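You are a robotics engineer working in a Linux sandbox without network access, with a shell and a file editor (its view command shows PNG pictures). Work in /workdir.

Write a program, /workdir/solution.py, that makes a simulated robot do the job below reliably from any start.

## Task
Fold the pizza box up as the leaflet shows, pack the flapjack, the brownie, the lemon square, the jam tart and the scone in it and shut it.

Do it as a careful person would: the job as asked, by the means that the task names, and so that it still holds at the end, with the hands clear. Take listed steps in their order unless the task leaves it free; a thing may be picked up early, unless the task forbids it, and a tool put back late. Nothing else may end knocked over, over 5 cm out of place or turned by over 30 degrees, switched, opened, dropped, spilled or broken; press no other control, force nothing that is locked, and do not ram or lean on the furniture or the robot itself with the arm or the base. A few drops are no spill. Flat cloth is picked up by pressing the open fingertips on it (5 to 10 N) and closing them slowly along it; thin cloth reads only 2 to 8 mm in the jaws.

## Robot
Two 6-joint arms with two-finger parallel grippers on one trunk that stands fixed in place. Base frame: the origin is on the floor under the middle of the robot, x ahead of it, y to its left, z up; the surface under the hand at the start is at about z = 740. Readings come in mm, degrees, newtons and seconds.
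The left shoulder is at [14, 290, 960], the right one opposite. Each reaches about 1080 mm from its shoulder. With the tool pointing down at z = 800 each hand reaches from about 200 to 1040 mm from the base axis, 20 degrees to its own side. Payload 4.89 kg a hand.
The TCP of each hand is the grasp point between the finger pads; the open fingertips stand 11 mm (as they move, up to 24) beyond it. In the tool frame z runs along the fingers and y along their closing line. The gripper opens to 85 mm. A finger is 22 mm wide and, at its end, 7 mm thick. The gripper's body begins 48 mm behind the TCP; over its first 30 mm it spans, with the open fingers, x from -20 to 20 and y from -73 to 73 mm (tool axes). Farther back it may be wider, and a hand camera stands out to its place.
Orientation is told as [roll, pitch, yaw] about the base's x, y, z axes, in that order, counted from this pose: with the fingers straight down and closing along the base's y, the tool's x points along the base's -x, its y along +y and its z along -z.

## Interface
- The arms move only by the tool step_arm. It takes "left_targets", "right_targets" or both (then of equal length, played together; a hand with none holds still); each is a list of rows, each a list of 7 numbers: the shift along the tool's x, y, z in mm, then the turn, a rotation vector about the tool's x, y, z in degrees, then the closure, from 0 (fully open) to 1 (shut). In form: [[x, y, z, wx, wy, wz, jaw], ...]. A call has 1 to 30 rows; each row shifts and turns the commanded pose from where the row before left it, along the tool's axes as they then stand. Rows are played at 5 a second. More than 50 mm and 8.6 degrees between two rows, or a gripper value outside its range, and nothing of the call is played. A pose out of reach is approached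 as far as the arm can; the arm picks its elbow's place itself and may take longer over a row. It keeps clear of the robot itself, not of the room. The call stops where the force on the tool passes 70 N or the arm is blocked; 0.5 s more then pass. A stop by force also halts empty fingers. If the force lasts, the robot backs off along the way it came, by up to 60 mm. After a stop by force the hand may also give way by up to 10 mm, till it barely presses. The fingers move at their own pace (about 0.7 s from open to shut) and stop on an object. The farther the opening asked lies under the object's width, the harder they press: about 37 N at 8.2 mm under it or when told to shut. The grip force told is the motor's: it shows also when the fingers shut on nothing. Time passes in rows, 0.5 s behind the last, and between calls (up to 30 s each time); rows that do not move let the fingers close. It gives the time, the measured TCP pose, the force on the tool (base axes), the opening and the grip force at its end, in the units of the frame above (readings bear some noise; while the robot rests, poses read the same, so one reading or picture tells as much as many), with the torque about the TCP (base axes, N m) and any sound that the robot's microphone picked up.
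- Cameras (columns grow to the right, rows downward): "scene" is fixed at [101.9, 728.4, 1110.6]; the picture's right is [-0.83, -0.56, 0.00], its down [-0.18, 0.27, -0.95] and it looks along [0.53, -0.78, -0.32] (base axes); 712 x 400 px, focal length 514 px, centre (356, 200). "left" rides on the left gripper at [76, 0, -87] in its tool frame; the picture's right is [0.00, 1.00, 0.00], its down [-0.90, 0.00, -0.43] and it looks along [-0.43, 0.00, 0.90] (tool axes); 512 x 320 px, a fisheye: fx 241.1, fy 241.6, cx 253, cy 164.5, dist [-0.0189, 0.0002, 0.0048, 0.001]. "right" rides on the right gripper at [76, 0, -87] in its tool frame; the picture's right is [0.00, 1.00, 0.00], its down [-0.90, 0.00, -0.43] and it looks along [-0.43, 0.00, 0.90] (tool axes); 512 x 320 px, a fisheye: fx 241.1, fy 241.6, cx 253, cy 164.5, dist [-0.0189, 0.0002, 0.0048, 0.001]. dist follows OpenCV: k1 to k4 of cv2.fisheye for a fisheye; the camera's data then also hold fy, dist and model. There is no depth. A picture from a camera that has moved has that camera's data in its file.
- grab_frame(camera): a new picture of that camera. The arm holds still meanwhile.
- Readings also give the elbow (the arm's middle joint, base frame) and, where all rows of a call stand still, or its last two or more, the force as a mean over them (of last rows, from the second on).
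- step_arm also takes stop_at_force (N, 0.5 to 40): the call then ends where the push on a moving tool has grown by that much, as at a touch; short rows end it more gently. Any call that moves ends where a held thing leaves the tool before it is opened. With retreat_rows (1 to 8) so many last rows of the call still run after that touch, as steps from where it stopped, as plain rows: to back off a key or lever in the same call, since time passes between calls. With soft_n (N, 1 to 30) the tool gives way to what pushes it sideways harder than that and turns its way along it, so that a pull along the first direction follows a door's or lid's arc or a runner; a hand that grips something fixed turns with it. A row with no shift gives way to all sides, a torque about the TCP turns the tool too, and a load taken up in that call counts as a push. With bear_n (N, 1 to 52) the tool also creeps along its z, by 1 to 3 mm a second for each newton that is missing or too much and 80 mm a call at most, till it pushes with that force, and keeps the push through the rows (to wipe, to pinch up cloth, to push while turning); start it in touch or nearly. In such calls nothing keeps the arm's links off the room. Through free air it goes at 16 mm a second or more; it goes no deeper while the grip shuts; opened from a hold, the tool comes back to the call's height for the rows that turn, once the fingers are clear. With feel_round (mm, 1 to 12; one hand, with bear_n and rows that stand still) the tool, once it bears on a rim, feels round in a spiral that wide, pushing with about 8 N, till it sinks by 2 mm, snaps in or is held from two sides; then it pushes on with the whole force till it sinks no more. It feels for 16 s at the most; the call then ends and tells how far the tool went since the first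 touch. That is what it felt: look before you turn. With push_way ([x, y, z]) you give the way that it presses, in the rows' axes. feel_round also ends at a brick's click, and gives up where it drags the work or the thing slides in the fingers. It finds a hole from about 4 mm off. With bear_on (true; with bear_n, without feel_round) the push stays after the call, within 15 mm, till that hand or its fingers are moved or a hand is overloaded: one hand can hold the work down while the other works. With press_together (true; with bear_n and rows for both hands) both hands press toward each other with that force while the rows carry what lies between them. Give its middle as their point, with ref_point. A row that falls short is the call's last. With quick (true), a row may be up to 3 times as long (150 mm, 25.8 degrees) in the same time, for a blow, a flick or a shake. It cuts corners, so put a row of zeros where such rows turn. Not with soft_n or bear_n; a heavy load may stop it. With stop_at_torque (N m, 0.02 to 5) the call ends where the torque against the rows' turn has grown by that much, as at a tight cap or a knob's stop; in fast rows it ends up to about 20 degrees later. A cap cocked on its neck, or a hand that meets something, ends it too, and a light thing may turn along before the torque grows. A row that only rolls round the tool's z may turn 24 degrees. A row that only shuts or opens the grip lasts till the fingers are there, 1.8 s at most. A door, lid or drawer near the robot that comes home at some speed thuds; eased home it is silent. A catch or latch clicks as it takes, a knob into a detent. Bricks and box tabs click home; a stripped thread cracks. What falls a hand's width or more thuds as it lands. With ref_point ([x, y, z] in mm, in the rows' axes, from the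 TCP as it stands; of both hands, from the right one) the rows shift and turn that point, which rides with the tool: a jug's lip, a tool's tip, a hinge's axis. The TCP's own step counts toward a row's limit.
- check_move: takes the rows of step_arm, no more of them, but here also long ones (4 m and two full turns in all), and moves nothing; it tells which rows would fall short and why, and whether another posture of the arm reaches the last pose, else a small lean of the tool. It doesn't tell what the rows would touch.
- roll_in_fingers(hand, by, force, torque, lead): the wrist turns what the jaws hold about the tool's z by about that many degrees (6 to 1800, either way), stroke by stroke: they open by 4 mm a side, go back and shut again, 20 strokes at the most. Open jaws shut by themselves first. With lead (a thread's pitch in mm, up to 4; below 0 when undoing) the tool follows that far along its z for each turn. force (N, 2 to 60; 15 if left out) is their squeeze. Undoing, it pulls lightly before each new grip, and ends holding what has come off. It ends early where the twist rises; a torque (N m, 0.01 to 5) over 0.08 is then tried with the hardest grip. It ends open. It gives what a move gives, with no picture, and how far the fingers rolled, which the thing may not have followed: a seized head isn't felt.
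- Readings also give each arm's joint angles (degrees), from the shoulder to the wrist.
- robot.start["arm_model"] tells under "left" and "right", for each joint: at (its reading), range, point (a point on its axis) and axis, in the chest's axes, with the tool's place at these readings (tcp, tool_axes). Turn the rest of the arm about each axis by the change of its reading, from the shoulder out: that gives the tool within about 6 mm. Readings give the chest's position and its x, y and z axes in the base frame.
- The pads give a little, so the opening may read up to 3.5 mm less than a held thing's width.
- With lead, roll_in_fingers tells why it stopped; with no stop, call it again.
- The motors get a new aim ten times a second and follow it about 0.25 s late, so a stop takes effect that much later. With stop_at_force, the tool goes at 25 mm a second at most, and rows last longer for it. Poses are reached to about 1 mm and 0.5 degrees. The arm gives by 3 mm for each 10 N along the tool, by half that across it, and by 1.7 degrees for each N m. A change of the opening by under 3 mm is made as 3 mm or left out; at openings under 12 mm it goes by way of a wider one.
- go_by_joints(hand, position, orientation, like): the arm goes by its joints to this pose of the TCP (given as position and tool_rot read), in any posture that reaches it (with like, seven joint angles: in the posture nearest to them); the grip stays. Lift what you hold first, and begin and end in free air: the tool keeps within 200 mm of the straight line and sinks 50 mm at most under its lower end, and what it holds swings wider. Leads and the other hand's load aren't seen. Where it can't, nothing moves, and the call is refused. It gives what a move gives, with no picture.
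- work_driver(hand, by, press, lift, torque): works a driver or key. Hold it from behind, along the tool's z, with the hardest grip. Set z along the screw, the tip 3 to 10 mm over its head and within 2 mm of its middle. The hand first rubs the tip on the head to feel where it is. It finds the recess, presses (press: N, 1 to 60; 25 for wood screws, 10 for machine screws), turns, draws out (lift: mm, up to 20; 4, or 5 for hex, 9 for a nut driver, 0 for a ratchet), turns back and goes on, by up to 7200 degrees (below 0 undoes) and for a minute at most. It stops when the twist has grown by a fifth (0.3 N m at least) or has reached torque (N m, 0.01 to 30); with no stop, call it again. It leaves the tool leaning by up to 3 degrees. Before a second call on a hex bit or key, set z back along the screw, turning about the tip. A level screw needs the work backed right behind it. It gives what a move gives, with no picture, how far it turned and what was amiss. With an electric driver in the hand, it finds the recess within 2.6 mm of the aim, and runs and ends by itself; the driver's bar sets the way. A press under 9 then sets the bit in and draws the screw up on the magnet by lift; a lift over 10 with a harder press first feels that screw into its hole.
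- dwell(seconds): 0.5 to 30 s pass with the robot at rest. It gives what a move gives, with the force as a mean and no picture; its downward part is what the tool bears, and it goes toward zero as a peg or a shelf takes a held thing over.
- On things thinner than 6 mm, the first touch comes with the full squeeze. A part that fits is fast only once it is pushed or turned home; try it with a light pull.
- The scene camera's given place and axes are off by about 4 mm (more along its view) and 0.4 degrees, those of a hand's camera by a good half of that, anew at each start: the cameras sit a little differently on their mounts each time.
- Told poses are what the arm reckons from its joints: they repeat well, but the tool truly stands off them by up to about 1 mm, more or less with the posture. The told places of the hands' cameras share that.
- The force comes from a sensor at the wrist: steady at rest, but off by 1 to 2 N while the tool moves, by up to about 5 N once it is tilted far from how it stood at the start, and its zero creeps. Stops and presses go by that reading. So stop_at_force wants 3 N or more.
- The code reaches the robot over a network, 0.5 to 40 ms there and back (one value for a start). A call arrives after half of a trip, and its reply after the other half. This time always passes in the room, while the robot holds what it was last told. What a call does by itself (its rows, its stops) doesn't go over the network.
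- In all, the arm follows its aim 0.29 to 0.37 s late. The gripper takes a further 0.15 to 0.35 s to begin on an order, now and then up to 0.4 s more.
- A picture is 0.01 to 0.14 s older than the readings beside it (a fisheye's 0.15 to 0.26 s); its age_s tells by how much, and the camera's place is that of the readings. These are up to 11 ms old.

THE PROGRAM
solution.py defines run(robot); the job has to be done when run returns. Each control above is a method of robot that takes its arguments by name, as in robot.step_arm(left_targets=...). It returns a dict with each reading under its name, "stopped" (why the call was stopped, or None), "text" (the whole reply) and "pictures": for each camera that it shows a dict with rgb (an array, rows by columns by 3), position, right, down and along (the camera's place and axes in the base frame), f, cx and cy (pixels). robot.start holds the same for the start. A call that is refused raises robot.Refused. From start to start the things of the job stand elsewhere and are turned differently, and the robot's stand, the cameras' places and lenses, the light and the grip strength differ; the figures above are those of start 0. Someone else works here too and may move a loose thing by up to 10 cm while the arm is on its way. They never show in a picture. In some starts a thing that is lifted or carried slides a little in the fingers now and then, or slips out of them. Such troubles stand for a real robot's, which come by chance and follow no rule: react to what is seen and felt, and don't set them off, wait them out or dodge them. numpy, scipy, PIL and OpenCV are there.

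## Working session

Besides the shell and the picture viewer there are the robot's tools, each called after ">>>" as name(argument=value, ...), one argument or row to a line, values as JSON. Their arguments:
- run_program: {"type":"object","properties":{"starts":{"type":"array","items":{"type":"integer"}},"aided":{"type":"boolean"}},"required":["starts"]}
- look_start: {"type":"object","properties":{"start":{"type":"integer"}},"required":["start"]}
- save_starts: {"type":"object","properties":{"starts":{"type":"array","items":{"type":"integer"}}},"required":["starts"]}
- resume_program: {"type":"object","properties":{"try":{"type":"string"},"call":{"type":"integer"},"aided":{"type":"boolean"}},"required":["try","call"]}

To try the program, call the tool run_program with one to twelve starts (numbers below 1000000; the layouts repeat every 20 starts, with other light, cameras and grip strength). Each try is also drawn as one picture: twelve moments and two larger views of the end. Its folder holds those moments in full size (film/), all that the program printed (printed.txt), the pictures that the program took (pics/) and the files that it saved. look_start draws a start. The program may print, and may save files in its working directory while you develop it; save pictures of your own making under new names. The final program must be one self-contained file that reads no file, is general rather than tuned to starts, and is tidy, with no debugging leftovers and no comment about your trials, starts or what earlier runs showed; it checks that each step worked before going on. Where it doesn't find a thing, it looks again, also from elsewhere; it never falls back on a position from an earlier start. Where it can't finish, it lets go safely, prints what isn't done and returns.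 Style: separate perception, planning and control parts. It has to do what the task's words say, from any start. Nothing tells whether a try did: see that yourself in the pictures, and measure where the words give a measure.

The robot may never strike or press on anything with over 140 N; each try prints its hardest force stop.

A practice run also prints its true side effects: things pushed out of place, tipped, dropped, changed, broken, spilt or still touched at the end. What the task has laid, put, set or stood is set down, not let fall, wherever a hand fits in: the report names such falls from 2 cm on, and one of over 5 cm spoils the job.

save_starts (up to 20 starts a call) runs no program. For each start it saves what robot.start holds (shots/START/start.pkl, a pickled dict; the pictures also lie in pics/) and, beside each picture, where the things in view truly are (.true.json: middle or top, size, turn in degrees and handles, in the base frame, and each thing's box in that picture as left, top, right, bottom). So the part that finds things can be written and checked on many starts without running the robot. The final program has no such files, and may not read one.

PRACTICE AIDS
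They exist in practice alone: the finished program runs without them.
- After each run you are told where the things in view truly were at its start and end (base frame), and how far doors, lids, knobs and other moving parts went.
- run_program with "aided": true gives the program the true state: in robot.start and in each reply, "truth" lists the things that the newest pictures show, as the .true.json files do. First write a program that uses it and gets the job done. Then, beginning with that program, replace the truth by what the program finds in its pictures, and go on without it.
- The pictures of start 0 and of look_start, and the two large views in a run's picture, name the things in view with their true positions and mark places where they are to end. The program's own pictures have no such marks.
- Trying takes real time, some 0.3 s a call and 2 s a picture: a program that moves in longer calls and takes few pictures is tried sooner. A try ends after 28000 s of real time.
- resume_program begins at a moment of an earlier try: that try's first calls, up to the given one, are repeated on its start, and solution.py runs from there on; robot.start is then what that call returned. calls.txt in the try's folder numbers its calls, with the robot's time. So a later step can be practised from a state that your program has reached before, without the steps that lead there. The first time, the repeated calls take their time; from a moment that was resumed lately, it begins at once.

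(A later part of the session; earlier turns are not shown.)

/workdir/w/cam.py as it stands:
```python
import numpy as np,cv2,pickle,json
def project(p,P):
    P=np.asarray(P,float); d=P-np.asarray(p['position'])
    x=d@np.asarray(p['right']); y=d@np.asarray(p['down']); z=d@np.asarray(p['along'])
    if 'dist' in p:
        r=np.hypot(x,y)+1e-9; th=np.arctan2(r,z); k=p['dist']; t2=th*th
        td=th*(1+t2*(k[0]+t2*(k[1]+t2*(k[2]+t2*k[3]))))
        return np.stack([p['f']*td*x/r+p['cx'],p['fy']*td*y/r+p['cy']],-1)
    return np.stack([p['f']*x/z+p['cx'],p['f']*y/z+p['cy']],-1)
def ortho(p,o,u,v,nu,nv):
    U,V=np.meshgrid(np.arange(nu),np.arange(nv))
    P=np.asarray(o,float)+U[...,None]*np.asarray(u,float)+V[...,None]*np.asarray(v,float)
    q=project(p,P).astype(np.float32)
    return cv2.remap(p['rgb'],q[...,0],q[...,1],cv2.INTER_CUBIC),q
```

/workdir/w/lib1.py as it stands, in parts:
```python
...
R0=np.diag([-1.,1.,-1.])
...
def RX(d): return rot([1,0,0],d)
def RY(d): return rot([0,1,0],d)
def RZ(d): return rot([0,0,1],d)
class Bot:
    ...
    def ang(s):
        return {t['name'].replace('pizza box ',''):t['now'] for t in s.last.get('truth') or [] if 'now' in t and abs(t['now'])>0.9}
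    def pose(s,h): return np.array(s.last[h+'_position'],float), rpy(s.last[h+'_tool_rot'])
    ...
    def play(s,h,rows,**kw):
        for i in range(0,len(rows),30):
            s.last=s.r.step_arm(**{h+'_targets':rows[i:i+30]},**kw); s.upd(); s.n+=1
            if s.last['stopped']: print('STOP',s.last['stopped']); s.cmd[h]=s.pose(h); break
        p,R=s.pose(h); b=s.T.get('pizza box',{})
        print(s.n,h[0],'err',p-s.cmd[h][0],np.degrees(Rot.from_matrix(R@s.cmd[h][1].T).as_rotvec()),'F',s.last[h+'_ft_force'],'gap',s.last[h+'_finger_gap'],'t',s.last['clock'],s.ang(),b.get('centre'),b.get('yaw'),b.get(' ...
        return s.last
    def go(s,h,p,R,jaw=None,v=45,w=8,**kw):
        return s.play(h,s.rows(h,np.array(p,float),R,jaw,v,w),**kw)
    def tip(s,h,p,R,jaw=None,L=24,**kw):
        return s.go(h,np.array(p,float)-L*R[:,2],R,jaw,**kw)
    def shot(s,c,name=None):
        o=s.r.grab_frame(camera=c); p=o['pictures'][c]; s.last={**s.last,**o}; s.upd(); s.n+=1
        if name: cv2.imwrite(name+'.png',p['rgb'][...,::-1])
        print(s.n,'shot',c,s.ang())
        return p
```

>>> resume_program(
  try="006_start14",
  call=2,
  aided=true,
)

```text
start 14: the program ran to its end; ended at 23 s after 18 calls; force stops 0; side effects: none; picture: runs/007_start14/film.png
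truly, at the start (base frame, mm): pizza box middle [445.0, 200.0, 741.0], turned -180.0 degrees; flapjack middle [381.0, -394.0, 753.0], turned 111.0 degrees; pizza box inside top [445.0, 198.0, 743.0], turned -180.0 degrees; brownie middle [395.0, -324.0, 754.0], turned 117.0 degrees; lemon square middle [463.0, -345.0, 754.0], turned 123.0 degrees; jam tart middle [478.0, -276.0, 753.0], turned 129.0 degrees; scone middle [546.0, -296.0, 754.0], turned 135.0 degrees; box leaflet middle [730.0, 49.0, 873.0], turned -89.0 degrees; pizza box left back ear middle [555.0, 85.0, 741.0], turned to 0.0 degrees (shut 90.0, open 0.0); pizza box left side middle [556.0, 200.0, 741.0], turned to 0.0 degrees (shut 90.0, open 0.0); pizza box back wall middle [445.0, 84.0, 741.0], turned to -0.0 degrees (shut 90.0, open 0.0); pizza box left lid wing middle [546.0, -30.0, 741.0], turned to 0.0 degrees (shut 90.0, open 0.0); cake tray middle [450.0, -322.0, 746.0], turned -59.0 degrees; pizza box lid middle [445.0, -26.0, 741.0], turned to 0.0 degrees (shut 90.0, open 0.0); pizza box left front ear middle [555.0, 317.0, 741.0], turned to -0.0 degrees (shut 90.0, open 0.0); pizza box right back ear middle [335.0, 85.0, 741.0], turned to 0.0 degrees (shut 90.0, open 0.0)
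truly, at the end (base frame, mm): pizza box middle [445.0, 200.0, 741.0], turned -180.0 degrees; flapjack middle [381.0, -394.0, 753.0], turned 111.0 degrees; pizza box inside top [445.0, 198.0, 743.0], turned -180.0 degrees; brownie middle [395.0, -324.0, 754.0], turned 117.0 degrees; lemon square middle [463.0, -345.0, 754.0], turned 123.0 degrees; jam tart middle [478.0, -276.0, 753.0], turned 129.0 degrees; scone middle [546.0, -296.0, 754.0], turned 135.0 degrees; pizza box back wall middle [445.0, 84.0, 741.0], turned to -0.0 degrees (shut 90.0, open 0.0); pizza box lid middle [445.0, -26.0, 741.0], turned to 0.0 degrees (shut 90.0, open 0.0); pizza box left lid wing middle [546.0, -30.0, 741.0], turned to 0.0 degrees (shut 90.0, open 0.0); pizza box left back ear middle [555.0, 85.0, 741.0], turned to 0.0 degrees (shut 90.0, open 0.0); pizza box right back ear middle [335.0, 85.0, 741.0], turned to 0.0 degrees (shut 90.0, open 0.0); pizza box right lid wing middle [344.0, -30.0, 741.0], turned to 0.0 degrees (shut 90.0, open 0.0); pizza box lid flap middle [445.0, -132.0, 741.0], turned to 0.0 degrees (shut 90.0, open 0.0); pizza box left side middle [556.0, 200.0, 741.0], turned to 0.0 degrees (shut 90.0, open 0.0); box leaflet middle [730.0, 49.0, 873.0], turned -89.0 degrees
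truly, parts that move: pizza box left back ear turns from 90 (shut) to 0 (open) degrees: 0 at the start, 0 to 0 on the way, 0 at the end; pizza box left side turns from 90 (shut) to 0 (open) degrees: 0 at the start, 0 to 0 on the way, 0 at the end; pizza box back wall turns from 90 (shut) to 0 (open) degrees: -0 at the start, -0 to -0 on the way, -0 at the end; pizza box left lid wing turns from 90 (shut) to 0 (open) degrees: 0 at the start, 0 to 0 on the way, 0 at the end; pizza box lid turns from 90 (shut) to 0 (open) degrees: 0 at the start, 0 to 0 on the way, 0 at the end; pizza box left front ear turns from 90 (shut) to 0 (open) degrees: -0 at the start, -0 to -0 on the way, -0 at the end; pizza box right back ear turns from 90 (shut) to 0 (open) degrees: 0 at the start, 0 to 0 on the way, 0 at the end; pizza box right lid wing turns from 90 (shut) to 0 (open) degrees: 0 at the start, 0 to 0 on the way, 0 at the end
1 l err [ 0.  -0.1  0.5] [-0.1 -0.2  0.1] F [0.0, 0.5, -0.1] gap 0.0 t 4.5 {} [445.0, 200.0, 741.0] -180.0 0
2 r err [0.4 0.4 0.1] [0. 0. 0.] F [-0.1, -0.3, 0.0] gap 85.3 t 5.3 {} [445.0, 200.0, 741.0] -180.0 0
3 l err [ 0.  -0.1  0.5] [-0.1 -0.2  0.1] F [-0.1, 0.4, 0.2] gap 0.0 t 6.1 {} [445.0, 200.0, 741.0] -180.0 0
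4 l err [ 0.  -0.1  0.5] [-0.1 -0.2  0.1] F [-0.1, 0.7, 0.1] gap 0.0 t 6.9 {} [445.0, 200.0, 741.0] -180.0 0
5 r err [0.6 0.3 0.8] [ 0.2 -0.1 -0.1] F [3.5, 1.9, -2.6] gap 85.3 t 10.2 {} [445.0, 200.0, 741.0] -180.0 0
6 shot right {}
7 l err [-0.2 -0.6  0.6] [-0.   0.3  0.1] F [-0.2, -0.2, 0.1] gap 0.0 t 13.3 {} [445.0, 200.0, 741.0] -180.0 0
8 l err [-0.3 -0.6  0.6] [0.  0.3 0. ] F [-0.4, -0.3, -0.1] gap 0.0 t 14.1 {} [445.0, 200.0, 741.0] -180.0 0
9 shot right {}
10 l err [-0.3 -0.6  0.6] [0.  0.3 0. ] F [0.1, -0.3, -0.1] gap 42.8 t 15.5 {} [445.0, 200.0, 741.0] -180.0 0
11 l err [-0.3 -0.6  0.6] [0.  0.3 0. ] F [-0.2, 0.0, -0.1] gap 42.8 t 16.3 {} [445.0, 200.0, 741.0] -180.0 0
12 shot right {}
13 l err [-0.3 -0.6  0.6] [0.  0.3 0. ] F [-0.1, 0.0, 0.1] gap 85.3 t 18.3 {} [445.0, 200.0, 741.0] -180.0 0
14 l err [-0.2 -0.6  0.6] [0.  0.3 0. ] F [-0.2, 0.0, -0.2] gap 85.3 t 19.1 {} [445.0, 200.0, 741.0] -180.0 0
15 shot right {}
16 l err [-0.4 -0.5  0.8] [ 0.3  0.1 -0.2] F [-0.2, -0.1, 0.7] gap 85.3 t 22.2 {} [445.0, 200.0, 741.0] -180.0 0
17 l err [-0.4 -0.5  0.8] [ 0.3  0.1 -0.1] F [0.0, 0.2, 0.6] gap 85.3 t 23.0 {} [445.0, 200.0, 741.0] -180.0 0
18 shot right {}
```

```bash
cd /workdir; cat > w/b.py <<'E'
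import sys; sys.path.insert(0,'w')
from cam import *
ims=[]
for k in range(5):
    p,(P,R)=pickle.load(open(f'runs/007_start14/g{k}.pkl','rb'))
    S=4; w=[90,100,130,170,90][k]
    im,_=ortho(p,P+[w/2,0,130],[-1/S,0,0],[0,0,-1/S],w*S,170*S)
    im=(255*(im/255.)**.6).astype(np.uint8)
    for z in range(-40,130,10): cv2.line(im,(0,(130-z)*S),(12 if z%50 else 30,(130-z)*S),(255,0,0),1)
    for x in range(-80,81,10): cv2.line(im,(int((w/2+x)*S),0),(int((w/2+x)*S),12 if x else 30),(255,0,0),1)
    ims.append(im)
cv2.imwrite('w/t.png',np.hstack(ims[:4])[...,::-1])
E
python3 w/b.py
```

```text
(no output)
```

View /workdir/w/t.png

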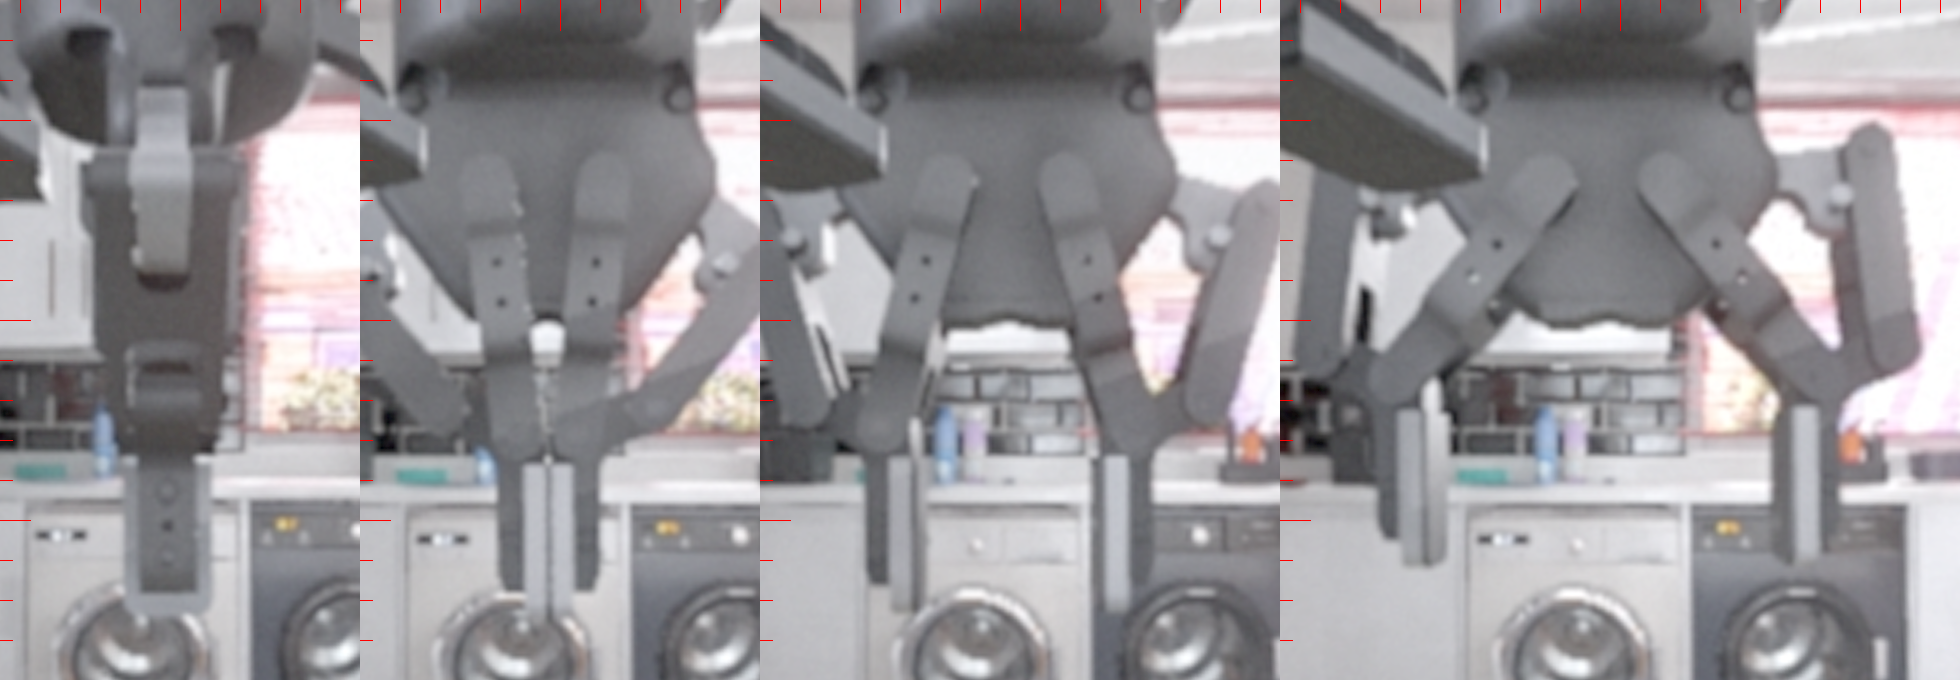

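```bash
cd /workdir
cat w/lib1.py > solution.py; cat >> solution.py <<'E'
def run(robot):
    b=Bot(robot)
    c=np.array(b.T['pizza box']['centre'])*[1,1,0]+[0,0,740]
    R=RZ(-90)@R0
    b.tip('left',c+[-152,40,20],R,1.)
    b.tip('left',c+[-146,40,0.5],R,1.)
    b.tip('left',c+[-135,40,0.5],R,1.,v=1,stop_at_force=3)
    p=b.pose('left')[0]-c; print(p)
    r=-86.5-6.5-p[0]-2.0
    for a in [0,2,4,6,8,10,15,20,25,30]:
        b.tip('left',c+[-86.5-6.5-r*np.cos(np.radians(a)),40,0.5+r*np.sin(np.radians(a))],R,1.,v=2)
    b.shot('right')
E
```

```text
(no output)
```

>>> resume_program(
  try="003_start14",
  call=14,
  aided=true,
)

```text
start 14: the program ran to its end; ended at 36 s after 14 calls; force stops 0; side effects: bake box is still touched; picture: runs/008_start14/film.png
truly, at the start (base frame, mm): pizza box middle [445.0, 200.0, 741.0], turned -180.0 degrees; flapjack middle [381.0, -394.0, 753.0], turned 111.0 degrees; pizza box inside top [445.0, 198.0, 743.0], turned -180.0 degrees; brownie middle [395.0, -324.0, 754.0], turned 117.0 degrees; lemon square middle [463.0, -345.0, 754.0], turned 123.0 degrees; jam tart middle [478.0, -276.0, 753.0], turned 129.0 degrees; scone middle [546.0, -296.0, 754.0], turned 135.0 degrees; box leaflet middle [730.0, 49.0, 873.0], turned -89.0 degrees; pizza box left back ear middle [555.0, 85.0, 741.0], turned to 0.0 degrees (shut 90.0, open 0.0); pizza box left side middle [556.0, 200.0, 741.0], turned to 0.0 degrees (shut 90.0, open 0.0); pizza box back wall middle [445.0, 84.0, 741.0], turned to -0.0 degrees (shut 90.0, open 0.0); pizza box left lid wing middle [546.0, -30.0, 741.0], turned to 0.0 degrees (shut 90.0, open 0.0); cake tray middle [450.0, -322.0, 746.0], turned -59.0 degrees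; pizza box lid middle [445.0, -26.0, 741.0], turned to 0.0 degrees (shut 90.0, open 0.0); pizza box left front ear middle [555.0, 317.0, 741.0], turned to -0.0 degrees (shut 90.0, open 0.0); pizza box right back ear middle [335.0, 85.0, 741.0], turned to 0.0 degrees (shut 90.0, open 0.0)
truly, at the end (base frame, mm): pizza box middle [445.0, 200.0, 741.0], turned -180.0 degrees; flapjack middle [381.0, -394.0, 753.0], turned 111.0 degrees; pizza box inside top [445.0, 198.0, 743.0], turned -180.0 degrees; brownie middle [395.0, -324.0, 754.0], turned 117.0 degrees; lemon square middle [463.0, -345.0, 754.0], turned 123.0 degrees; jam tart middle [478.0, -276.0, 753.0], turned 129.0 degrees; scone middle [546.0, -296.0, 754.0], turned 135.0 degrees; pizza box right side middle [335.0, 200.0, 742.0], turned to 0.9 degrees (shut 90.0, open 0.0); pizza box right front ear middle [335.0, 317.0, 742.0], turned to 0.0 degrees (shut 90.0, open 0.0); pizza box back wall middle [446.0, 84.0, 741.0], turned to 0.0 degrees (shut 90.0, open 0.0); pizza box right back ear middle [335.0, 84.0, 742.0], turned to 0.0 degrees (shut 90.0, open 0.0); pizza box left side middle [556.0, 200.0, 742.0], turned to 0.0 degrees (shut 90.0, open 0.0); pizza box front wall middle [445.0, 316.0, 742.0], turned to -0.0 degrees (shut 90.0, open 0.0); pizza box left back ear middle [556.0, 85.0, 741.0], turned to 0.0 degrees (shut 90.0, open 0.0); pizza box wall top middle [445.0, 343.0, 742.0], turned to -0.0 degrees (shut 90.0, open 0.0); pizza box inner wall middle [445.0, 370.0, 742.0], turned to -0.0 degrees (shut 90.0, open 0.0)
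truly, parts that move: pizza box left back ear turns from 90 (shut) to 0 (open) degrees: 0 at the start, 0 to 0 on the way, 0 at the end; pizza box left side turns from 90 (shut) to 0 (open) degrees: 0 at the start, 0 to 0 on the way, 0 at the end; pizza box back wall turns from 90 (shut) to 0 (open) degrees: -0 at the start, -0 to -0 on the way, 0 at the end; pizza box left lid wing turns from 90 (shut) to 0 (open) degrees: 0 at the start, 0 to 0 on the way, 0 at the end; pizza box lid turns from 90 (shut) to 0 (open) degrees: 0 at the start, 0 to 0 on the way, -0 at the end; pizza box left front ear turns from 90 (shut) to 0 (open) degrees: -0 at the start, -0 to -0 on the way, -0 at the end; pizza box right back ear turns from 90 (shut) to 0 (open) degrees: 0 at the start, 0 to 0 on the way, 0 at the end; pizza box right side turns from 90 (shut) to 0 (open) degrees: 0 at the start, 0 to 3.2 on the way, 0.9 at the end
1 l err [0.4 0.5 0.3] [-0.   0.1 -0. ] F [-0.6, -0.4, -0.1] gap 0.0 t 24.1 {} [445.0, 200.0, 741.0] -180.0 0
2 l err [-0.1  0.3  0. ] [-0.   0.1  0.1] F [-0.1, -0.1, 0.4] gap 0.0 t 24.9 {} [445.0, 200.0, 741.0] -180.0 0
STOP stopped in row 7 (left hand): the force on the tool changed by as much as was asked; the commanded pose now lies on the row's line, as far along as the tool got
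3 l err [0. 0. 0.] [0. 0. 0.] F [-0.7, 0.3, 0.0] gap 0.0 t 26.9 {} [445.0, 200.0, 741.0] -180.0 0
[-140.7   39.9   24.2]
4 l err [-1.5  0.  -0.3] [-0.   0.3  0.1] F [-3.9, 0.8, 0.8] gap 0.0 t 27.9 {} [445.0, 200.0, 741.0] -180.0 0
5 l err [-1.4  0.  -0.7] [-0.   0.4  0.1] F [-4.3, 0.6, -0.8] gap 0.0 t 28.8 {'right side': 1.7} [445.0, 200.0, 741.0] -180.0 0
6 l err [-1.1  0.  -0.8] [0.1 0.4 0.1] F [-4.4, 0.4, -1.4] gap 0.0 t 29.6 {'right side': 3.2} [445.0, 200.0, 741.0] -180.0 0
7 l err [-0.3 -0.3  0.7] [-0.   0.1  0.1] F [-0.3, 0.3, 0.2] gap 0.0 t 30.4 {} [445.0, 200.0, 741.0] -180.0 0
8 l err [0.3 0.  0.1] [-0.   0.1  0.1] F [-0.1, -0.2, -0.2] gap 0.0 t 31.2 {} [445.0, 200.0, 741.0] -180.0 0
9 l err [0.1 0.3 0.7] [0.  0.  0.1] F [0.2, -0.1, -0.1] gap 0.0 t 32.0 {} [445.0, 200.0, 741.0] -180.0 0
10 l err [-0.3  0.5  0.3] [-0.   0.1  0.1] F [-0.4, 0.1, -0.3] gap 0.0 t 33.0 {} [445.0, 200.0, 741.0] -180.0 0
11 l err [0.  0.1 0.1] [-0.   0.1  0.1] F [0.0, 0.4, -0.1] gap 0.0 t 34.0 {} [445.0, 200.0, 741.0] -180.0 0
12 l err [-0.3  0.5 -0. ] [-0.   0.1  0.1] F [-0.6, 0.2, -0.1] gap 0.0 t 35.0 {} [445.0, 200.0, 741.0] -180.0 0
13 l err [-0.5 -0.1 -0.1] [-0.   0.1  0.1] F [-0.5, 0.0, -0.4] gap 0.0 t 36.0 {} [445.0, 200.0, 741.0] -180.0 0
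14 shot right {}
```

```bash
cd /workdir; cat w/lib1.py > solution.py; cat >> solution.py <<'E'
def run(robot):
    b=Bot(robot)
    c=np.array(b.T['pizza box']['centre'])*[1,1,0]+[0,0,740]
    R=RY(-6)@RZ(-90)@R0
    # tool y = RZ(-90)@Y = +X ; outer finger inner-face bottom edge at tool (0,-g/2,L)
    g=60; jaw=1-g/85.3; off=np.array([0,-g/2,19.5])
    def pt(p,**k): return b.go('left',c+p-R@off,R,jaw,**k)
    def cur(): 
        p,Rm=b.pose('left'); return p+Rm@off-c
    pt([-142,60,20]); pt([-142,60,5]); pt([-142,60,-5],v=1,stop_at_force=3); z=cur()[2]+.2; print(cur())
    pt([-142,60,z]); pt([-130,60,z],v=1,stop_at_force=3)
    p=cur(); print(p)
    r=-86.5-p[0]-3.0
    for a in [0,2,4,6,8,10,15,20,25,30]:
        pt([-86.5-r*np.cos(np.radians(a)),60,z+r*np.sin(np.radians(a))],v=2)
    b.shot('right')
E
```

```text
(no output)
```

>>> resume_program(
  try="003_start14",
  call=14,
  aided=true,
)

```text
start 14: the program ran to its end; ended at 39 s after 16 calls; force stops 0; side effects: bake box is still touched; picture: runs/009_start14/film.png
truly, at the start (base frame, mm): pizza box middle [445.0, 200.0, 741.0], turned -180.0 degrees; flapjack middle [381.0, -394.0, 753.0], turned 111.0 degrees; pizza box inside top [445.0, 198.0, 743.0], turned -180.0 degrees; brownie middle [395.0, -324.0, 754.0], turned 117.0 degrees; lemon square middle [463.0, -345.0, 754.0], turned 123.0 degrees; jam tart middle [478.0, -276.0, 753.0], turned 129.0 degrees; scone middle [546.0, -296.0, 754.0], turned 135.0 degrees; box leaflet middle [730.0, 49.0, 873.0], turned -89.0 degrees; pizza box left back ear middle [555.0, 85.0, 741.0], turned to 0.0 degrees (shut 90.0, open 0.0); pizza box left side middle [556.0, 200.0, 741.0], turned to 0.0 degrees (shut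 90.0, open 0.0); pizza box back wall middle [445.0, 84.0, 741.0], turned to -0.0 degrees (shut 90.0, open 0.0); pizza box left lid wing middle [546.0, -30.0, 741.0], turned to 0.0 degrees (shut 90.0, open 0.0); cake tray middle [450.0, -322.0, 746.0], turned -59.0 degrees; pizza box lid middle [445.0, -26.0, 741.0], turned to 0.0 degrees (shut 90.0, open 0.0); pizza box left front ear middle [555.0, 317.0, 741.0], turned to -0.0 degrees (shut 90.0, open 0.0); pizza box right back ear middle [335.0, 85.0, 741.0], turned to 0.0 degrees (shut 90.0, open 0.0)
truly, at the end (base frame, mm): pizza box middle [445.0, 200.0, 741.0], turned -180.0 degrees; flapjack middle [381.0, -394.0, 753.0], turned 111.0 degrees; pizza box inside top [445.0, 198.0, 743.0], turned -180.0 degrees; brownie middle [395.0, -324.0, 754.0], turned 117.0 degrees; jam tart middle [478.0, -276.0, 753.0], turned 129.0 degrees; scone middle [546.0, -296.0, 754.0], turned 135.0 degrees; pizza box right front ear middle [335.0, 317.0, 742.0], turned to 0.0 degrees (shut 90.0, open 0.0); pizza box right side middle [335.0, 200.0, 741.0], turned to 0.0 degrees (shut 90.0, open 0.0); pizza box back wall middle [445.0, 84.0, 741.0], turned to 0.0 degrees (shut 90.0, open 0.0); pizza box right back ear middle [335.0, 84.0, 741.0], turned to 0.0 degrees (shut 90.0, open 0.0); pizza box front wall middle [445.0, 316.0, 742.0], turned to -0.0 degrees (shut 90.0, open 0.0); pizza box wall top middle [445.0, 343.0, 742.0], turned to -0.0 degrees (shut 90.0, open 0.0); pizza box inner wall middle [445.0, 370.0, 742.0], turned to -0.0 degrees (shut 90.0, open 0.0); pizza box left side middle [556.0, 200.0, 742.0], turned to 0.0 degrees (shut 90.0, open 0.0); pizza box left back ear middle [556.0, 85.0, 741.0], turned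 to 0.0 degrees (shut 90.0, open 0.0); pizza box lid middle [446.0, -26.0, 742.0], turned to -0.0 degrees (shut 90.0, open 0.0)
truly, parts that move: pizza box left back ear turns from 90 (shut) to 0 (open) degrees: 0 at the start, 0 to 0 on the way, 0 at the end; pizza box left side turns from 90 (shut) to 0 (open) degrees: 0 at the start, 0 to 0 on the way, 0 at the end; pizza box back wall turns from 90 (shut) to 0 (open) degrees: -0 at the start, -0 to -0 on the way, 0 at the end; pizza box left lid wing turns from 90 (shut) to 0 (open) degrees: 0 at the start, 0 to 0 on the way, 0 at the end; pizza box lid turns from 90 (shut) to 0 (open) degrees: 0 at the start, 0 to 0 on the way, -0 at the end; pizza box left front ear turns from 90 (shut) to 0 (open) degrees: -0 at the start, -0 to -0 on the way, -0 at the end; pizza box right back ear turns from 90 (shut) to 0 (open) degrees: 0 at the start, 0 to 0 on the way, 0 at the end; pizza box right side turns from 90 (shut) to 0 (open) degrees: 0 at the start, 0 to 0 on the way, 0 at the end
1 l err [ 0.2 -0.3  0.4] [-0.1 -0.   0.2] F [-0.4, -0.5, -0.3] gap 60.5 t 24.1 {} [445.0, 200.0, 741.0] -180.0 0
2 l err [-0.2  0.3  0.2] [-0.1 -0.   0.3] F [0.0, 0.0, 0.4] gap 60.5 t 24.9 {} [445.0, 200.0, 741.0] -180.0 0
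STOP stopped in row 7 (left hand): the force on the tool changed by as much as was asked; the commanded pose now lies on the row's line, as far along as the tool got
3 l err [0. 0. 0.] [0. 0. 0.] F [-0.1, 0.2, 0.6] gap 60.5 t 26.9 {} [445.0, 200.0, 741.0] -180.0 0
[-142.    60.2   -0. ]
4 l err [ 0.  -0.7 -0.2] [-0.1  0.  -0.2] F [-0.1, 0.0, 0.3] gap 60.5 t 27.7 {} [445.0, 200.0, 741.0] -180.0 0
STOP stopped in row 6 (left hand): the force on the tool changed by as much as was asked; the commanded pose now lies on the row's line, as far along as the tool got
5 l err [0. 0. 0.] [0. 0. 0.] F [-0.4, -0.1, 0.3] gap 60.5 t 29.5 {} [445.0, 200.0, 741.0] -180.0 0
[-138.4   59.5   -0.1]
6 l err [-0.5  0.4 -0. ] [-0.1  0.  -0.2] F [-0.6, -0.7, 0.1] gap 60.5 t 30.5 {} [445.0, 200.0, 741.0] -180.0 0
7 l err [-0.3 -0.4  0.5] [-0.1  0.  -0.2] F [-0.2, -0.2, -0.1] gap 60.5 t 31.3 {} [445.0, 200.0, 741.0] -180.0 0
8 l err [ 0.6 -0.1 -0. ] [-0.1  0.  -0.2] F [-0.2, 0.0, 0.5] gap 60.5 t 32.1 {} [445.0, 200.0, 741.0] -180.0 0
9 l err [ 0.1 -0.3  0.6] [-0.1  0.  -0.2] F [0.1, 0.0, 0.2] gap 60.5 t 32.9 {} [445.0, 200.0, 741.0] -180.0 0
10 l err [ 0.4 -0.1  0.3] [-0.1  0.  -0.2] F [0.0, -0.2, 0.0] gap 60.5 t 33.7 {} [445.0, 200.0, 741.0] -180.0 0
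11 l err [ 0.1  0.1 -0.3] [-0.1  0.  -0.2] F [0.2, -0.2, 0.0] gap 60.5 t 34.5 {} [445.0, 200.0, 741.0] -180.0 0
12 l err [0.5 0.4 0.2] [-0.1  0.  -0.2] F [-0.4, 0.3, -0.6] gap 60.5 t 35.8 {} [445.0, 200.0, 741.0] -180.0 0
13 l err [ 0.3 -0.4 -0.2] [-0.1  0.  -0.2] F [-0.6, 0.2, 0.2] gap 60.5 t 37.0 {} [445.0, 200.0, 741.0] -180.0 0
14 l err [ 0.1  0.4 -0.6] [-0.1  0.  -0.2] F [-0.2, 0.4, 0.2] gap 60.5 t 38.2 {} [445.0, 200.0, 741.0] -180.0 0
15 l err [-0.1  0.1 -0.3] [-0.1  0.  -0.2] F [0.0, 0.0, -0.3] gap 60.5 t 39.4 {} [445.0, 200.0, 741.0] -180.0 0
16 shot right {}
```

```bash
cd /workdir; python3 - <<'E'
s=open('w/lib1.py').read()
s=s.replace("""print(s.n,h[0],'err',p-s.cmd[h][0],np.degrees(Rot.from_matrix(R@s.cmd[h][1].T).as_rotvec()),'F',s.last[h+'_ft_force'],'gap',s.last[h+'_finger_gap'],'t',s.last['clock'],s.ang(),b.get('centre'),b.get('yaw'),b.get('tilt'))""",
"""bs=(b.get('centre'),b.get('yaw'),b.get('tilt'))
        if not s.quiet: print(s.n,h[0],'e',p-s.cmd[h][0],'F',np.array(s.last[h+'_ft_force']),'g',s.last[h+'_finger_gap'],s.ang(),bs if bs!=s.bs else ''); s.bs=bs""")
s=s.replace("s.n=0\n","s.n=0; s.quiet=False; s.bs=None\n").replace("print('STOP',s.last['stopped'])","print('STOP',s.last['stopped'][:75])")
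s=s.replace("return {t['name'].replace('pizza box ',''):t['now'] for t in s.last.get('truth') or [] if 'now' in t and abs(t['now'])>0.9}",
"return ' '.join(''.join(w[0] for w in t['name'].split()[2:]).upper()+'=%.1f'%t['now'] for t in sorted(s.last.get('truth') or [],key=lambda t:t['name']) if 'now' in t and abs(t['now'])>0.9)")
open('w/lib1.py','w').write(s)
E
cat w/lib1.py > solution.py; cat >> solution.py <<'E'
def run(robot):
    b=Bot(robot)
    c=np.array(b.T['pizza box']['centre'])*[1,1,0]+[0,0,740]
    R=RY(-6)@RZ(-90)@R0
    g=60; jaw=1-g/85.3; off=np.array([0,-g/2,19.5])
    def pt(p,**k): return b.go('left',c+p-R@off,R,jaw,**k)
    def cur(): 
        p,Rm=b.pose('left'); return p+Rm@off-c
    pt([-142,60,20]); pt([-140,60,3]); z=0.8
    pt([-138,60,z]); pt([-130,60,z],v=1,stop_at_force=3)
    p=cur(); print(p)
    r=-86.5-p[0]-3.0
    for a in [0,2,4,6,8,10,15,20,25,30,35,40]:
        pt([-86.5-r*np.cos(np.radians(a)),60,z+r*np.sin(np.radians(a))],v=2)
    b.shot('right')
E
```

```text
(no output)
```

>>> resume_program(
  try="003_start14",
  call=14,
  aided=true,
)

```text
start 14: the program ran to its end; ended at 39 s after 17 calls; force stops 0; side effects: bake box is still touched; picture: runs/010_start14/film.png
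truly, at the start (base frame, mm): pizza box middle [445.0, 200.0, 741.0], turned -180.0 degrees; flapjack middle [381.0, -394.0, 753.0], turned 111.0 degrees; pizza box inside top [445.0, 198.0, 743.0], turned -180.0 degrees; brownie middle [395.0, -324.0, 754.0], turned 117.0 degrees; lemon square middle [463.0, -345.0, 754.0], turned 123.0 degrees; jam tart middle [478.0, -276.0, 753.0], turned 129.0 degrees; scone middle [546.0, -296.0, 754.0], turned 135.0 degrees; box leaflet middle [730.0, 49.0, 873.0], turned -89.0 degrees; pizza box left back ear middle [555.0, 85.0, 741.0], turned to 0.0 degrees (shut 90.0, open 0.0); pizza box left side middle [556.0, 200.0, 741.0], turned to 0.0 degrees (shut 90.0, open 0.0); pizza box back wall middle [445.0, 84.0, 741.0], turned to -0.0 degrees (shut 90.0, open 0.0); pizza box left lid wing middle [546.0, -30.0, 741.0], turned to 0.0 degrees (shut 90.0, open 0.0); cake tray middle [450.0, -322.0, 746.0], turned -59.0 degrees; pizza box lid middle [445.0, -26.0, 741.0], turned to 0.0 degrees (shut 90.0, open 0.0); pizza box left front ear middle [555.0, 317.0, 741.0], turned to -0.0 degrees (shut 90.0, open 0.0); pizza box right back ear middle [335.0, 85.0, 741.0], turned to 0.0 degrees (shut 90.0, open 0.0)
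truly, at the end (base frame, mm): pizza box middle [445.0, 200.0, 741.0], turned -180.0 degrees; flapjack middle [381.0, -394.0, 753.0], turned 111.0 degrees; pizza box inside top [445.0, 198.0, 743.0], turned -180.0 degrees; brownie middle [395.0, -324.0, 754.0], turned 117.0 degrees; lemon square middle [463.0, -345.0, 754.0], turned 123.0 degrees; jam tart middle [478.0, -276.0, 753.0], turned 129.0 degrees; scone middle [546.0, -296.0, 754.0], turned 135.0 degrees; pizza box right front ear middle [335.0, 317.0, 742.0], turned to 0.0 degrees (shut 90.0, open 0.0); pizza box right side middle [335.0, 200.0, 741.0], turned to 0.0 degrees (shut 90.0, open 0.0); pizza box back wall middle [445.0, 84.0, 741.0], turned to 0.0 degrees (shut 90.0, open 0.0); pizza box right back ear middle [335.0, 84.0, 742.0], turned to 0.0 degrees (shut 90.0, open 0.0); pizza box front wall middle [445.0, 316.0, 742.0], turned to -0.0 degrees (shut 90.0, open 0.0); pizza box wall top middle [445.0, 343.0, 742.0], turned to -0.0 degrees (shut 90.0, open 0.0); pizza box inner wall middle [445.0, 370.0, 742.0], turned to -0.0 degrees (shut 90.0, open 0.0); pizza box left side middle [556.0, 200.0, 742.0], turned to 0.0 degrees (shut 90.0, open 0.0); pizza box left back ear middle [556.0, 85.0, 741.0], turned to 0.0 degrees (shut 90.0, open 0.0)
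truly, parts that move: pizza box left back ear turns from 90 (shut) to 0 (open) degrees: 0 at the start, 0 to 0 on the way, 0 at the end; pizza box left side turns from 90 (shut) to 0 (open) degrees: 0 at the start, 0 to 0 on the way, 0 at the end; pizza box back wall turns from 90 (shut) to 0 (open) degrees: -0 at the start, -0 to -0 on the way, 0 at the end; pizza box left lid wing turns from 90 (shut) to 0 (open) degrees: 0 at the start, 0 to 0 on the way, 0 at the end; pizza box lid turns from 90 (shut) to 0 (open) degrees: 0 at the start, 0 to 0 on the way, -0 at the end; pizza box left front ear turns from 90 (shut) to 0 (open) degrees: -0 at the start, -0 to -0 on the way, -0 at the end; pizza box right back ear turns from 90 (shut) to 0 (open) degrees: 0 at the start, 0 to 0 on the way, 0 at the end; pizza box right side turns from 90 (shut) to 0 (open) degrees: 0 at the start, 0 to 0 on the way, 0 at the end
1 l e [-0.3  0.3 -0.3] F [-0.4 -0.3 -0.1] g 60.1  ([445.0, 200.0, 741.0], -180.0, 0)
2 l e [-0.1 -0.1  0.3] F [-0.2 -0.3  0.5] g 60.5  
3 l e [ 0.1 -0.3  0.1] F [-0.4 -0.1  0.4] g 60.1  
STOP stopped in row 7 (left hand): the force on the tool changed by as much as w
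4 l e [0. 0. 0.] F [-0.2  0.3  3.2] g 60.5  
[-133.5   60.     1.8]
5 l e [-0.8 -0.3  1. ] F [-4.3  0.6  7.8] g 61.2  
6 l e [-0.3 -0.1 -0.1] F [-2.4 -0.6  3.5] g 60.8  
7 l e [ 0.2  0.1 -1.2] F [-0.4  0.   0.1] g 60.5  
8 l e [ 0.7  0.3 -1.5] F [-0.1 -0.3  0.1] g 60.5  
9 l e [ 0.   0.2 -1.6] F [ 0.1 -0.3 -0.1] g 60.5  
10 l e [ 0.6 -0.6 -1. ] F [-0.4 -0.3  0. ] g 60.5  
11 l e [ 0.6 -0.2 -1.1] F [ 0.2 -0.2  0. ] g 60.5  
12 l e [-0.1  0.1 -1.1] F [-0.2 -0.2 -0.4] g 60.5  
13 l e [ 0.4 -0.3 -1. ] F [-0.2 -0.1 -0.2] g 60.5  
14 l e [ 0.8 -0.3 -1.1] F [ 0.  -0.1  0.2] g 60.5  
15 l e [ 0.1 -0.1 -0.7] F [ 0.  -0.3 -0.1] g 60.5  
16 l e [ 0.2  0.  -1.3] F [-0.2 -0.1 -0.1] g 60.5  
17 shot right
```

```bash
cd /workdir; cat w/lib1.py > solution.py; cat >> solution.py <<'E'
def run(robot):
    b=Bot(robot); b.quiet=True
    c=np.array(b.T['pizza box']['centre'])*[1,1,0]+[0,0,740]
    def still(n=3):
        b.play('left',[[0,0,0,0,0,0,b.jaw['left']]]*n); return np.array(b.last['left_mean force'])
    R1=RZ(-90)@R0
    b.tip('left',c+[-150,150,60],R1,1.)
    for nm,R in [('0',R1),('y10',RY(-10)@R1),('y20',RY(-20)@R1),('x10',RX(-10)@R1),('x20',RX(-20)@R1),('x45',RX(-45)@R1),('0',R1)]:
        P=c+[-50,260,0]
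        b.tip('left',P+[0,0,12],R,1.); f0=still()
        b.tip('left',P+[0,0,-3],R,1.,v=1,stop_at_force=3)
        out=[]
        for k in range(3):
            p,Rc=b.cmd['left']; b.go('left',p-[0,0,1],Rc); f=still()-f0; p,Rm=b.pose('left')
            out.append('%.1fN z=%.2f'%(f[2],(p+24*Rm[:,2])[2]-740))
        print(nm,out)
        b.tip('left',P+[0,0,15],R,1.)
    # friction on the card
    P=c+[-20,70,0]
    b.tip('left',P+[0,0,12],R1,1.); f0=still()
    b.tip('left',P+[0,0,-3],R1,1.,v=1,stop_at_force=3)
    p,Rc=b.cmd['left']; p=p-[0,0,1.5]; b.go('left',p,Rc); print(still()-f0,b.pose('left')[0]-c)
    for k in range(1,5):
        b.go('left',p+[-2*k,0,0],Rc,v=1); print(np.array(b.last['left_ft_force'])-f0,still()-f0,b.pose('left')[0]-c,b.T['pizza box']['centre'])
    b.go('left',p+[-8,0,20],Rc)
    R=RY(2)@R1
    b.tip('left',c+[-146,40,20],R,1.); f0=still()
    for rep in range(4):
        b.tip('left',c+[-144,40,2],R,1.)
        b.tip('left',c+[-144,40,0.5],R,1.)
        r=48-3.5
        for a in [0,3,5,7,9,12,15,20]:
            b.tip('left',c+[-86.5-6.5-r*np.cos(np.radians(a)),40,0.5+r*np.sin(np.radians(a))],R,1.,v=2)
            f=still()-f0
            print(rep,a,f,b.pose('left')[0]-c-[-6.5,0,24],b.ang())
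            if abs(f[0])<1: break
        else: break
E
```

```text
(no output)
```

>>> resume_program(
  try="003_start14",
  call=14,
  aided=true,
)

```text
start 14: the program ran to its end; ended at 158 s after 111 calls; force stops 1, the hardest at 70 N; side effects: bake box is still touched; picture: runs/011_start14/film.png
truly, at the start (base frame, mm): pizza box middle [445.0, 200.0, 741.0], turned -180.0 degrees; flapjack middle [381.0, -394.0, 753.0], turned 111.0 degrees; pizza box inside top [445.0, 198.0, 743.0], turned -180.0 degrees; brownie middle [395.0, -324.0, 754.0], turned 117.0 degrees; lemon square middle [463.0, -345.0, 754.0], turned 123.0 degrees; jam tart middle [478.0, -276.0, 753.0], turned 129.0 degrees; scone middle [546.0, -296.0, 754.0], turned 135.0 degrees; box leaflet middle [730.0, 49.0, 873.0], turned -89.0 degrees; pizza box left back ear middle [555.0, 85.0, 741.0], turned to 0.0 degrees (shut 90.0, open 0.0); pizza box left side middle [556.0, 200.0, 741.0], turned to 0.0 degrees (shut 90.0, open 0.0); pizza box back wall middle [445.0, 84.0, 741.0], turned to -0.0 degrees (shut 90.0, open 0.0); pizza box left lid wing middle [546.0, -30.0, 741.0], turned to 0.0 degrees (shut 90.0, open 0.0); cake tray middle [450.0, -322.0, 746.0], turned -59.0 degrees; pizza box lid middle [445.0, -26.0, 741.0], turned to 0.0 degrees (shut 90.0, open 0.0); pizza box left front ear middle [555.0, 317.0, 741.0], turned to -0.0 degrees (shut 90.0, open 0.0); pizza box right back ear middle [335.0, 85.0, 741.0], turned to 0.0 degrees (shut 90.0, open 0.0)
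truly, at the end (base frame, mm): pizza box middle [447.0, 199.0, 741.0], turned 180.0 degrees; flapjack middle [381.0, -394.0, 753.0], turned 111.0 degrees; pizza box inside top [447.0, 198.0, 743.0], turned 180.0 degrees; brownie middle [395.0, -324.0, 754.0], turned 117.0 degrees; jam tart middle [478.0, -276.0, 753.0], turned 129.0 degrees; scone middle [546.0, -296.0, 754.0], turned 135.0 degrees; pizza box right side middle [337.0, 200.0, 741.0], turned to -0.0 degrees (shut 90.0, open 0.0); pizza box right front ear middle [337.0, 317.0, 742.0], turned to 0.0 degrees (shut 90.0, open 0.0); pizza box back wall middle [447.0, 84.0, 741.0], turned to -0.0 degrees (shut 90.0, open 0.0); pizza box right back ear middle [336.0, 84.0, 742.0], turned to 0.0 degrees (shut 90.0, open 0.0); pizza box left side middle [558.0, 199.0, 742.0], turned to 0.0 degrees (shut 90.0, open 0.0); pizza box front wall middle [447.0, 315.0, 742.0], turned to 0.0 degrees (shut 90.0, open 0.0); pizza box left back ear middle [557.0, 84.0, 742.0], turned to 0.0 degrees (shut 90.0, open 0.0); pizza box wall top middle [448.0, 342.0, 742.0], turned to -0.0 degrees (shut 90.0, open 0.0); pizza box inner wall middle [448.0, 369.0, 742.0], turned to -0.0 degrees (shut 90.0, open 0.0); pizza box lid middle [447.0, -27.0, 741.0], turned to 0.0 degrees (shut 90.0, open 0.0)
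truly, parts that move: pizza box left back ear turns from 90 (shut) to 0 (open) degrees: 0 at the start, 0 to 0 on the way, 0 at the end; pizza box left side turns from 90 (shut) to 0 (open) degrees: 0 at the start, 0 to 0 on the way, 0 at the end; pizza box back wall turns from 90 (shut) to 0 (open) degrees: -0 at the start, -0 to -0 on the way, -0 at the end; pizza box left lid wing turns from 90 (shut) to 0 (open) degrees: 0 at the start, 0 to 0 on the way, 0 at the end; pizza box lid turns from 90 (shut) to 0 (open) degrees: 0 at the start, 0 to 0 on the way, 0 at the end; pizza box left front ear turns from 90 (shut) to 0 (open) degrees: -0 at the start, -0 to -0 on the way, -0 at the end; pizza box right back ear turns from 90 (shut) to 0 (open) degrees: 0 at the start, 0 to 0 on the way, 0 at the end; pizza box right side turns from 90 (shut) to 0 (open) degrees: 0 at the start, 0 to 0.1 on the way, -0 at the end
0 ['-0.2N z=45.50', '-0.2N z=45.50', '-0.2N z=45.50']
y10 ['0.1N z=65.15', '0.0N z=65.15', '0.1N z=65.15']
y20 ['0.0N z=83.75', '0.0N z=83.75', '0.1N z=83.75']
x10 ['0.2N z=85.53', '-0.0N z=84.53', '0.0N z=83.83']
x20 ['0.1N z=86.18', '0.1N z=85.28', '0.3N z=84.38']
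x45 ['0.2N z=103.18', '0.2N z=103.18', '0.3N z=103.18']
0 ['0.2N z=105.01', '0.3N z=103.91', '0.3N z=102.31']
STOP stopped in row 5 (left hand): the force on the tool passed its limit at 70 
STOP stopped in row 3 (left hand): the force on the tool changed by as much as w
[0.  0.6 1.6] [-61.  -10.9  92.1]
[ 0.6 -0.4  0.2] [ 0.6 -0.5 -0.2] [-62.8 -11.6  91.5] [446.0, 200.0, 741.0]
[ 0.9 -0.6 -0.2] [ 0.7 -0.7 -0.4] [-64.9 -11.   91.5] [446.0, 200.0, 741.0]
[ 0.7 -0.8 -0.5] [ 0.4 -0.8 -0.6] [-66.6 -11.9  91.5] [446.0, 200.0, 741.0]
[ 0.4 -1.1 -0.7] [ 0.4 -0.8 -0.7] [-68.5 -11.1  91.5] [446.0, 200.0, 741.0]
0 0 [-3.1 -0.3  3.7] [-130.    39.8    2.4] 
0 3 [-0.7  0.2 -0.2] [-129.3   40.1    3.1] 
1 0 [-2.9 -0.4  3.5] [-130.1   39.6    2.3] 
1 3 [-0.8  0.5 -0.6] [-129.1   40.1    3.3] 
2 0 [-2.6  0.1  3. ] [-129.9   39.6    2.3] 
2 3 [-0.5  0.1 -0.7] [-129.1   40.1    3.2] 
3 0 [-1.9  0.6  2.2] [-130.2   40.     2.3] 
3 3 [-0.7  0.3 -0.6] [-129.6   40.2    3.8]
```

```bash
cd /workdir; python3 - <<'E'
s=open('w/lib1.py').read()
s=s.replace("""s.cmd[h]=s.pose(h); break
""","""s.cmd[h]=s.pose(h); break
            extra=[l for l in s.last['text'].split('\\n') if not l.startswith(('left','right','chest','clock'))]
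            if extra: print('NOTE',extra)
        if np.linalg.norm(s.pose(h)[0]-s.cmd[h][0])>12 and 'bear_n' not in kw: print(s.last['text'],s.cmd[h]); raise SystemExit
""")
open('w/lib1.py','w').write(s)
t=open('solution.py').read()
open('solution.py','w').write(s+t[t.index('def run('):])
E
```

```text
(no output)
```

>>> resume_program(
  try="003_start14",
  call=14,
  aided=true,
)

```text
start 14: the program ran to its end; ended at 24 s after 1 calls; force stops 0; side effects: bake box is still touched; picture: runs/012_start14/film.png
truly, at the start (base frame, mm): pizza box middle [445.0, 200.0, 741.0], turned -180.0 degrees; flapjack middle [381.0, -394.0, 753.0], turned 111.0 degrees; pizza box inside top [445.0, 198.0, 743.0], turned -180.0 degrees; brownie middle [395.0, -324.0, 754.0], turned 117.0 degrees; lemon square middle [463.0, -345.0, 754.0], turned 123.0 degrees; jam tart middle [478.0, -276.0, 753.0], turned 129.0 degrees; scone middle [546.0, -296.0, 754.0], turned 135.0 degrees; box leaflet middle [730.0, 49.0, 873.0], turned -89.0 degrees; pizza box left back ear middle [555.0, 85.0, 741.0], turned to 0.0 degrees (shut 90.0, open 0.0); pizza box left side middle [556.0, 200.0, 741.0], turned to 0.0 degrees (shut 90.0, open 0.0); pizza box back wall middle [445.0, 84.0, 741.0], turned to -0.0 degrees (shut 90.0, open 0.0); pizza box left lid wing middle [546.0, -30.0, 741.0], turned to 0.0 degrees (shut 90.0, open 0.0); cake tray middle [450.0, -322.0, 746.0], turned -59.0 degrees; pizza box lid middle [445.0, -26.0, 741.0], turned to 0.0 degrees (shut 90.0, open 0.0); pizza box left front ear middle [555.0, 317.0, 741.0], turned to -0.0 degrees (shut 90.0, open 0.0); pizza box right back ear middle [335.0, 85.0, 741.0], turned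 to 0.0 degrees (shut 90.0, open 0.0)
truly, at the end (base frame, mm): pizza box middle [445.0, 200.0, 741.0], turned -180.0 degrees; flapjack middle [381.0, -394.0, 753.0], turned 111.0 degrees; pizza box inside top [445.0, 198.0, 743.0], turned -180.0 degrees; brownie middle [395.0, -324.0, 754.0], turned 117.0 degrees; jam tart middle [478.0, -276.0, 753.0], turned 129.0 degrees; scone middle [546.0, -296.0, 754.0], turned 135.0 degrees; pizza box right side middle [334.0, 200.0, 741.0], turned to 0.0 degrees (shut 90.0, open 0.0); pizza box right front ear middle [335.0, 317.0, 742.0], turned to 0.0 degrees (shut 90.0, open 0.0); pizza box back wall middle [445.0, 84.0, 741.0], turned to 0.0 degrees (shut 90.0, open 0.0); pizza box right back ear middle [335.0, 84.0, 741.0], turned to 0.0 degrees (shut 90.0, open 0.0); pizza box left side middle [556.0, 200.0, 742.0], turned to 0.0 degrees (shut 90.0, open 0.0); pizza box front wall middle [445.0, 316.0, 742.0], turned to 0.0 degrees (shut 90.0, open 0.0); pizza box left back ear middle [556.0, 85.0, 741.0], turned to 0.0 degrees (shut 90.0, open 0.0); pizza box wall top middle [445.0, 343.0, 742.0], turned to -0.0 degrees (shut 90.0, open 0.0); pizza box inner wall middle [445.0, 370.0, 742.0], turned to -0.0 degrees (shut 90.0, open 0.0); pizza box lid middle [445.0, -27.0, 742.0], turned to -0.0 degrees (shut 90.0, open 0.0)
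truly, parts that move: pizza box left back ear turns from 90 (shut) to 0 (open) degrees: 0 at the start, 0 to 0 on the way, 0 at the end; pizza box left side turns from 90 (shut) to 0 (open) degrees: 0 at the start, 0 to 0 on the way, 0 at the end; pizza box back wall turns from 90 (shut) to 0 (open) degrees: -0 at the start, -0 to -0 on the way, 0 at the end; pizza box left lid wing turns from 90 (shut) to 0 (open) degrees: 0 at the start, 0 to 0 on the way, 0 at the end; pizza box lid turns from 90 (shut) to 0 (open) degrees: 0 at the start, 0 to 0 on the way, -0 at the end; pizza box left front ear turns from 90 (shut) to 0 (open) degrees: -0 at the start, -0 to -0 on the way, -0 at the end; pizza box right back ear turns from 90 (shut) to 0 (open) degrees: 0 at the start, 0 to 0 on the way, 0 at the end; pizza box right side turns from 90 (shut) to 0 (open) degrees: 0 at the start, 0 to 0 on the way, 0 at the end
clock: 23.5
left_position: [288.0, 299.1, 810.6]
left_tool_rot: [-0.2, -0.1, -59.5]
left_ft_force: [-0.2, -0.5, 0.3]
left_wrist_torque: [0.03, -0.04, -0.03]
left_finger_gap: 0.0
left_grip_force: 30.5
left_joint angles: [-3.6, -14.6, 0.0, 159.0, 144.2, 89.8, -63.1]
left_elbow: [-47.0, 406.1, 1371.1]
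left hand out of reach, approached as far as the arm can: row 9 (row 9: the arm would meet the robot's body; short by 13.0 mm and 8.0 degrees)
right_position: [405.0, 165.1, 763.3]
right_tool_rot: [40.9, -0.1, 0.3]
right_ft_force: [-1.2, 1.0, 19.4]
right_still pressing with: 20
right_wrist_torque: [0.12, 0.43, 0.14]
right_finger_gap: 0.0
right_grip_force: 32.1
right_joint angles: [36.8, 44.4, 0.0, 113.7, 185.4, 58.3, 44.4]
right_elbow: [294.0, -236.0, 1264.0]
left joints allow a turn about the tool's z of: [110.0, -230.0]
chest position: [-0.4, 0.0, 960.0]
chest axes: [[1.0, 0.0, 0.0003], [0.0, 1.0, 0.0001], [-0.0003, -0.0001, 1.0]] (array([295., 350., 824.]), array([[-0.,  1.,  0.],
       [ 1.,  0.,  0.],
       [ 0.,  0., -1.]]))
```

```bash
cd /workdir; python3 - <<'E'
s=open('w/lib1.py').read()
s=s.replace("if not l.startswith(('left','right','chest','clock'))]","if not l.startswith(('left_','right_','chest','clock','left joints','right joints'))]")
s=s.replace("print(s.last['text'],s.cmd[h]); raise","print('SHORT',s.pose(h)[0],s.cmd[h][0],s.last[h+'_joint angles']); raise")
open('w/lib1.py','w').write(s)
t=open('solution.py').read()
t=t[t.index('def run('):].replace("b.tip('left',c+[-150,150,60],R1,1.)","b.tip('left',c+[-120,60,60],R1,1.); b.tip('left',c+[0,260,60],R1,1.)").replace("[-50,260,0]","[0,260,0]").replace("P=c+[-20,70,0]","P=c+[20,70,0]").replace("b.go('left',p+[-8,0,20],Rc)","b.go('left',p+[-8,0,20],Rc); b.tip('left',c+[-60,90,20],R1)")
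open('solution.py','w').write(s+t)
E
```

```text
(no output)
```

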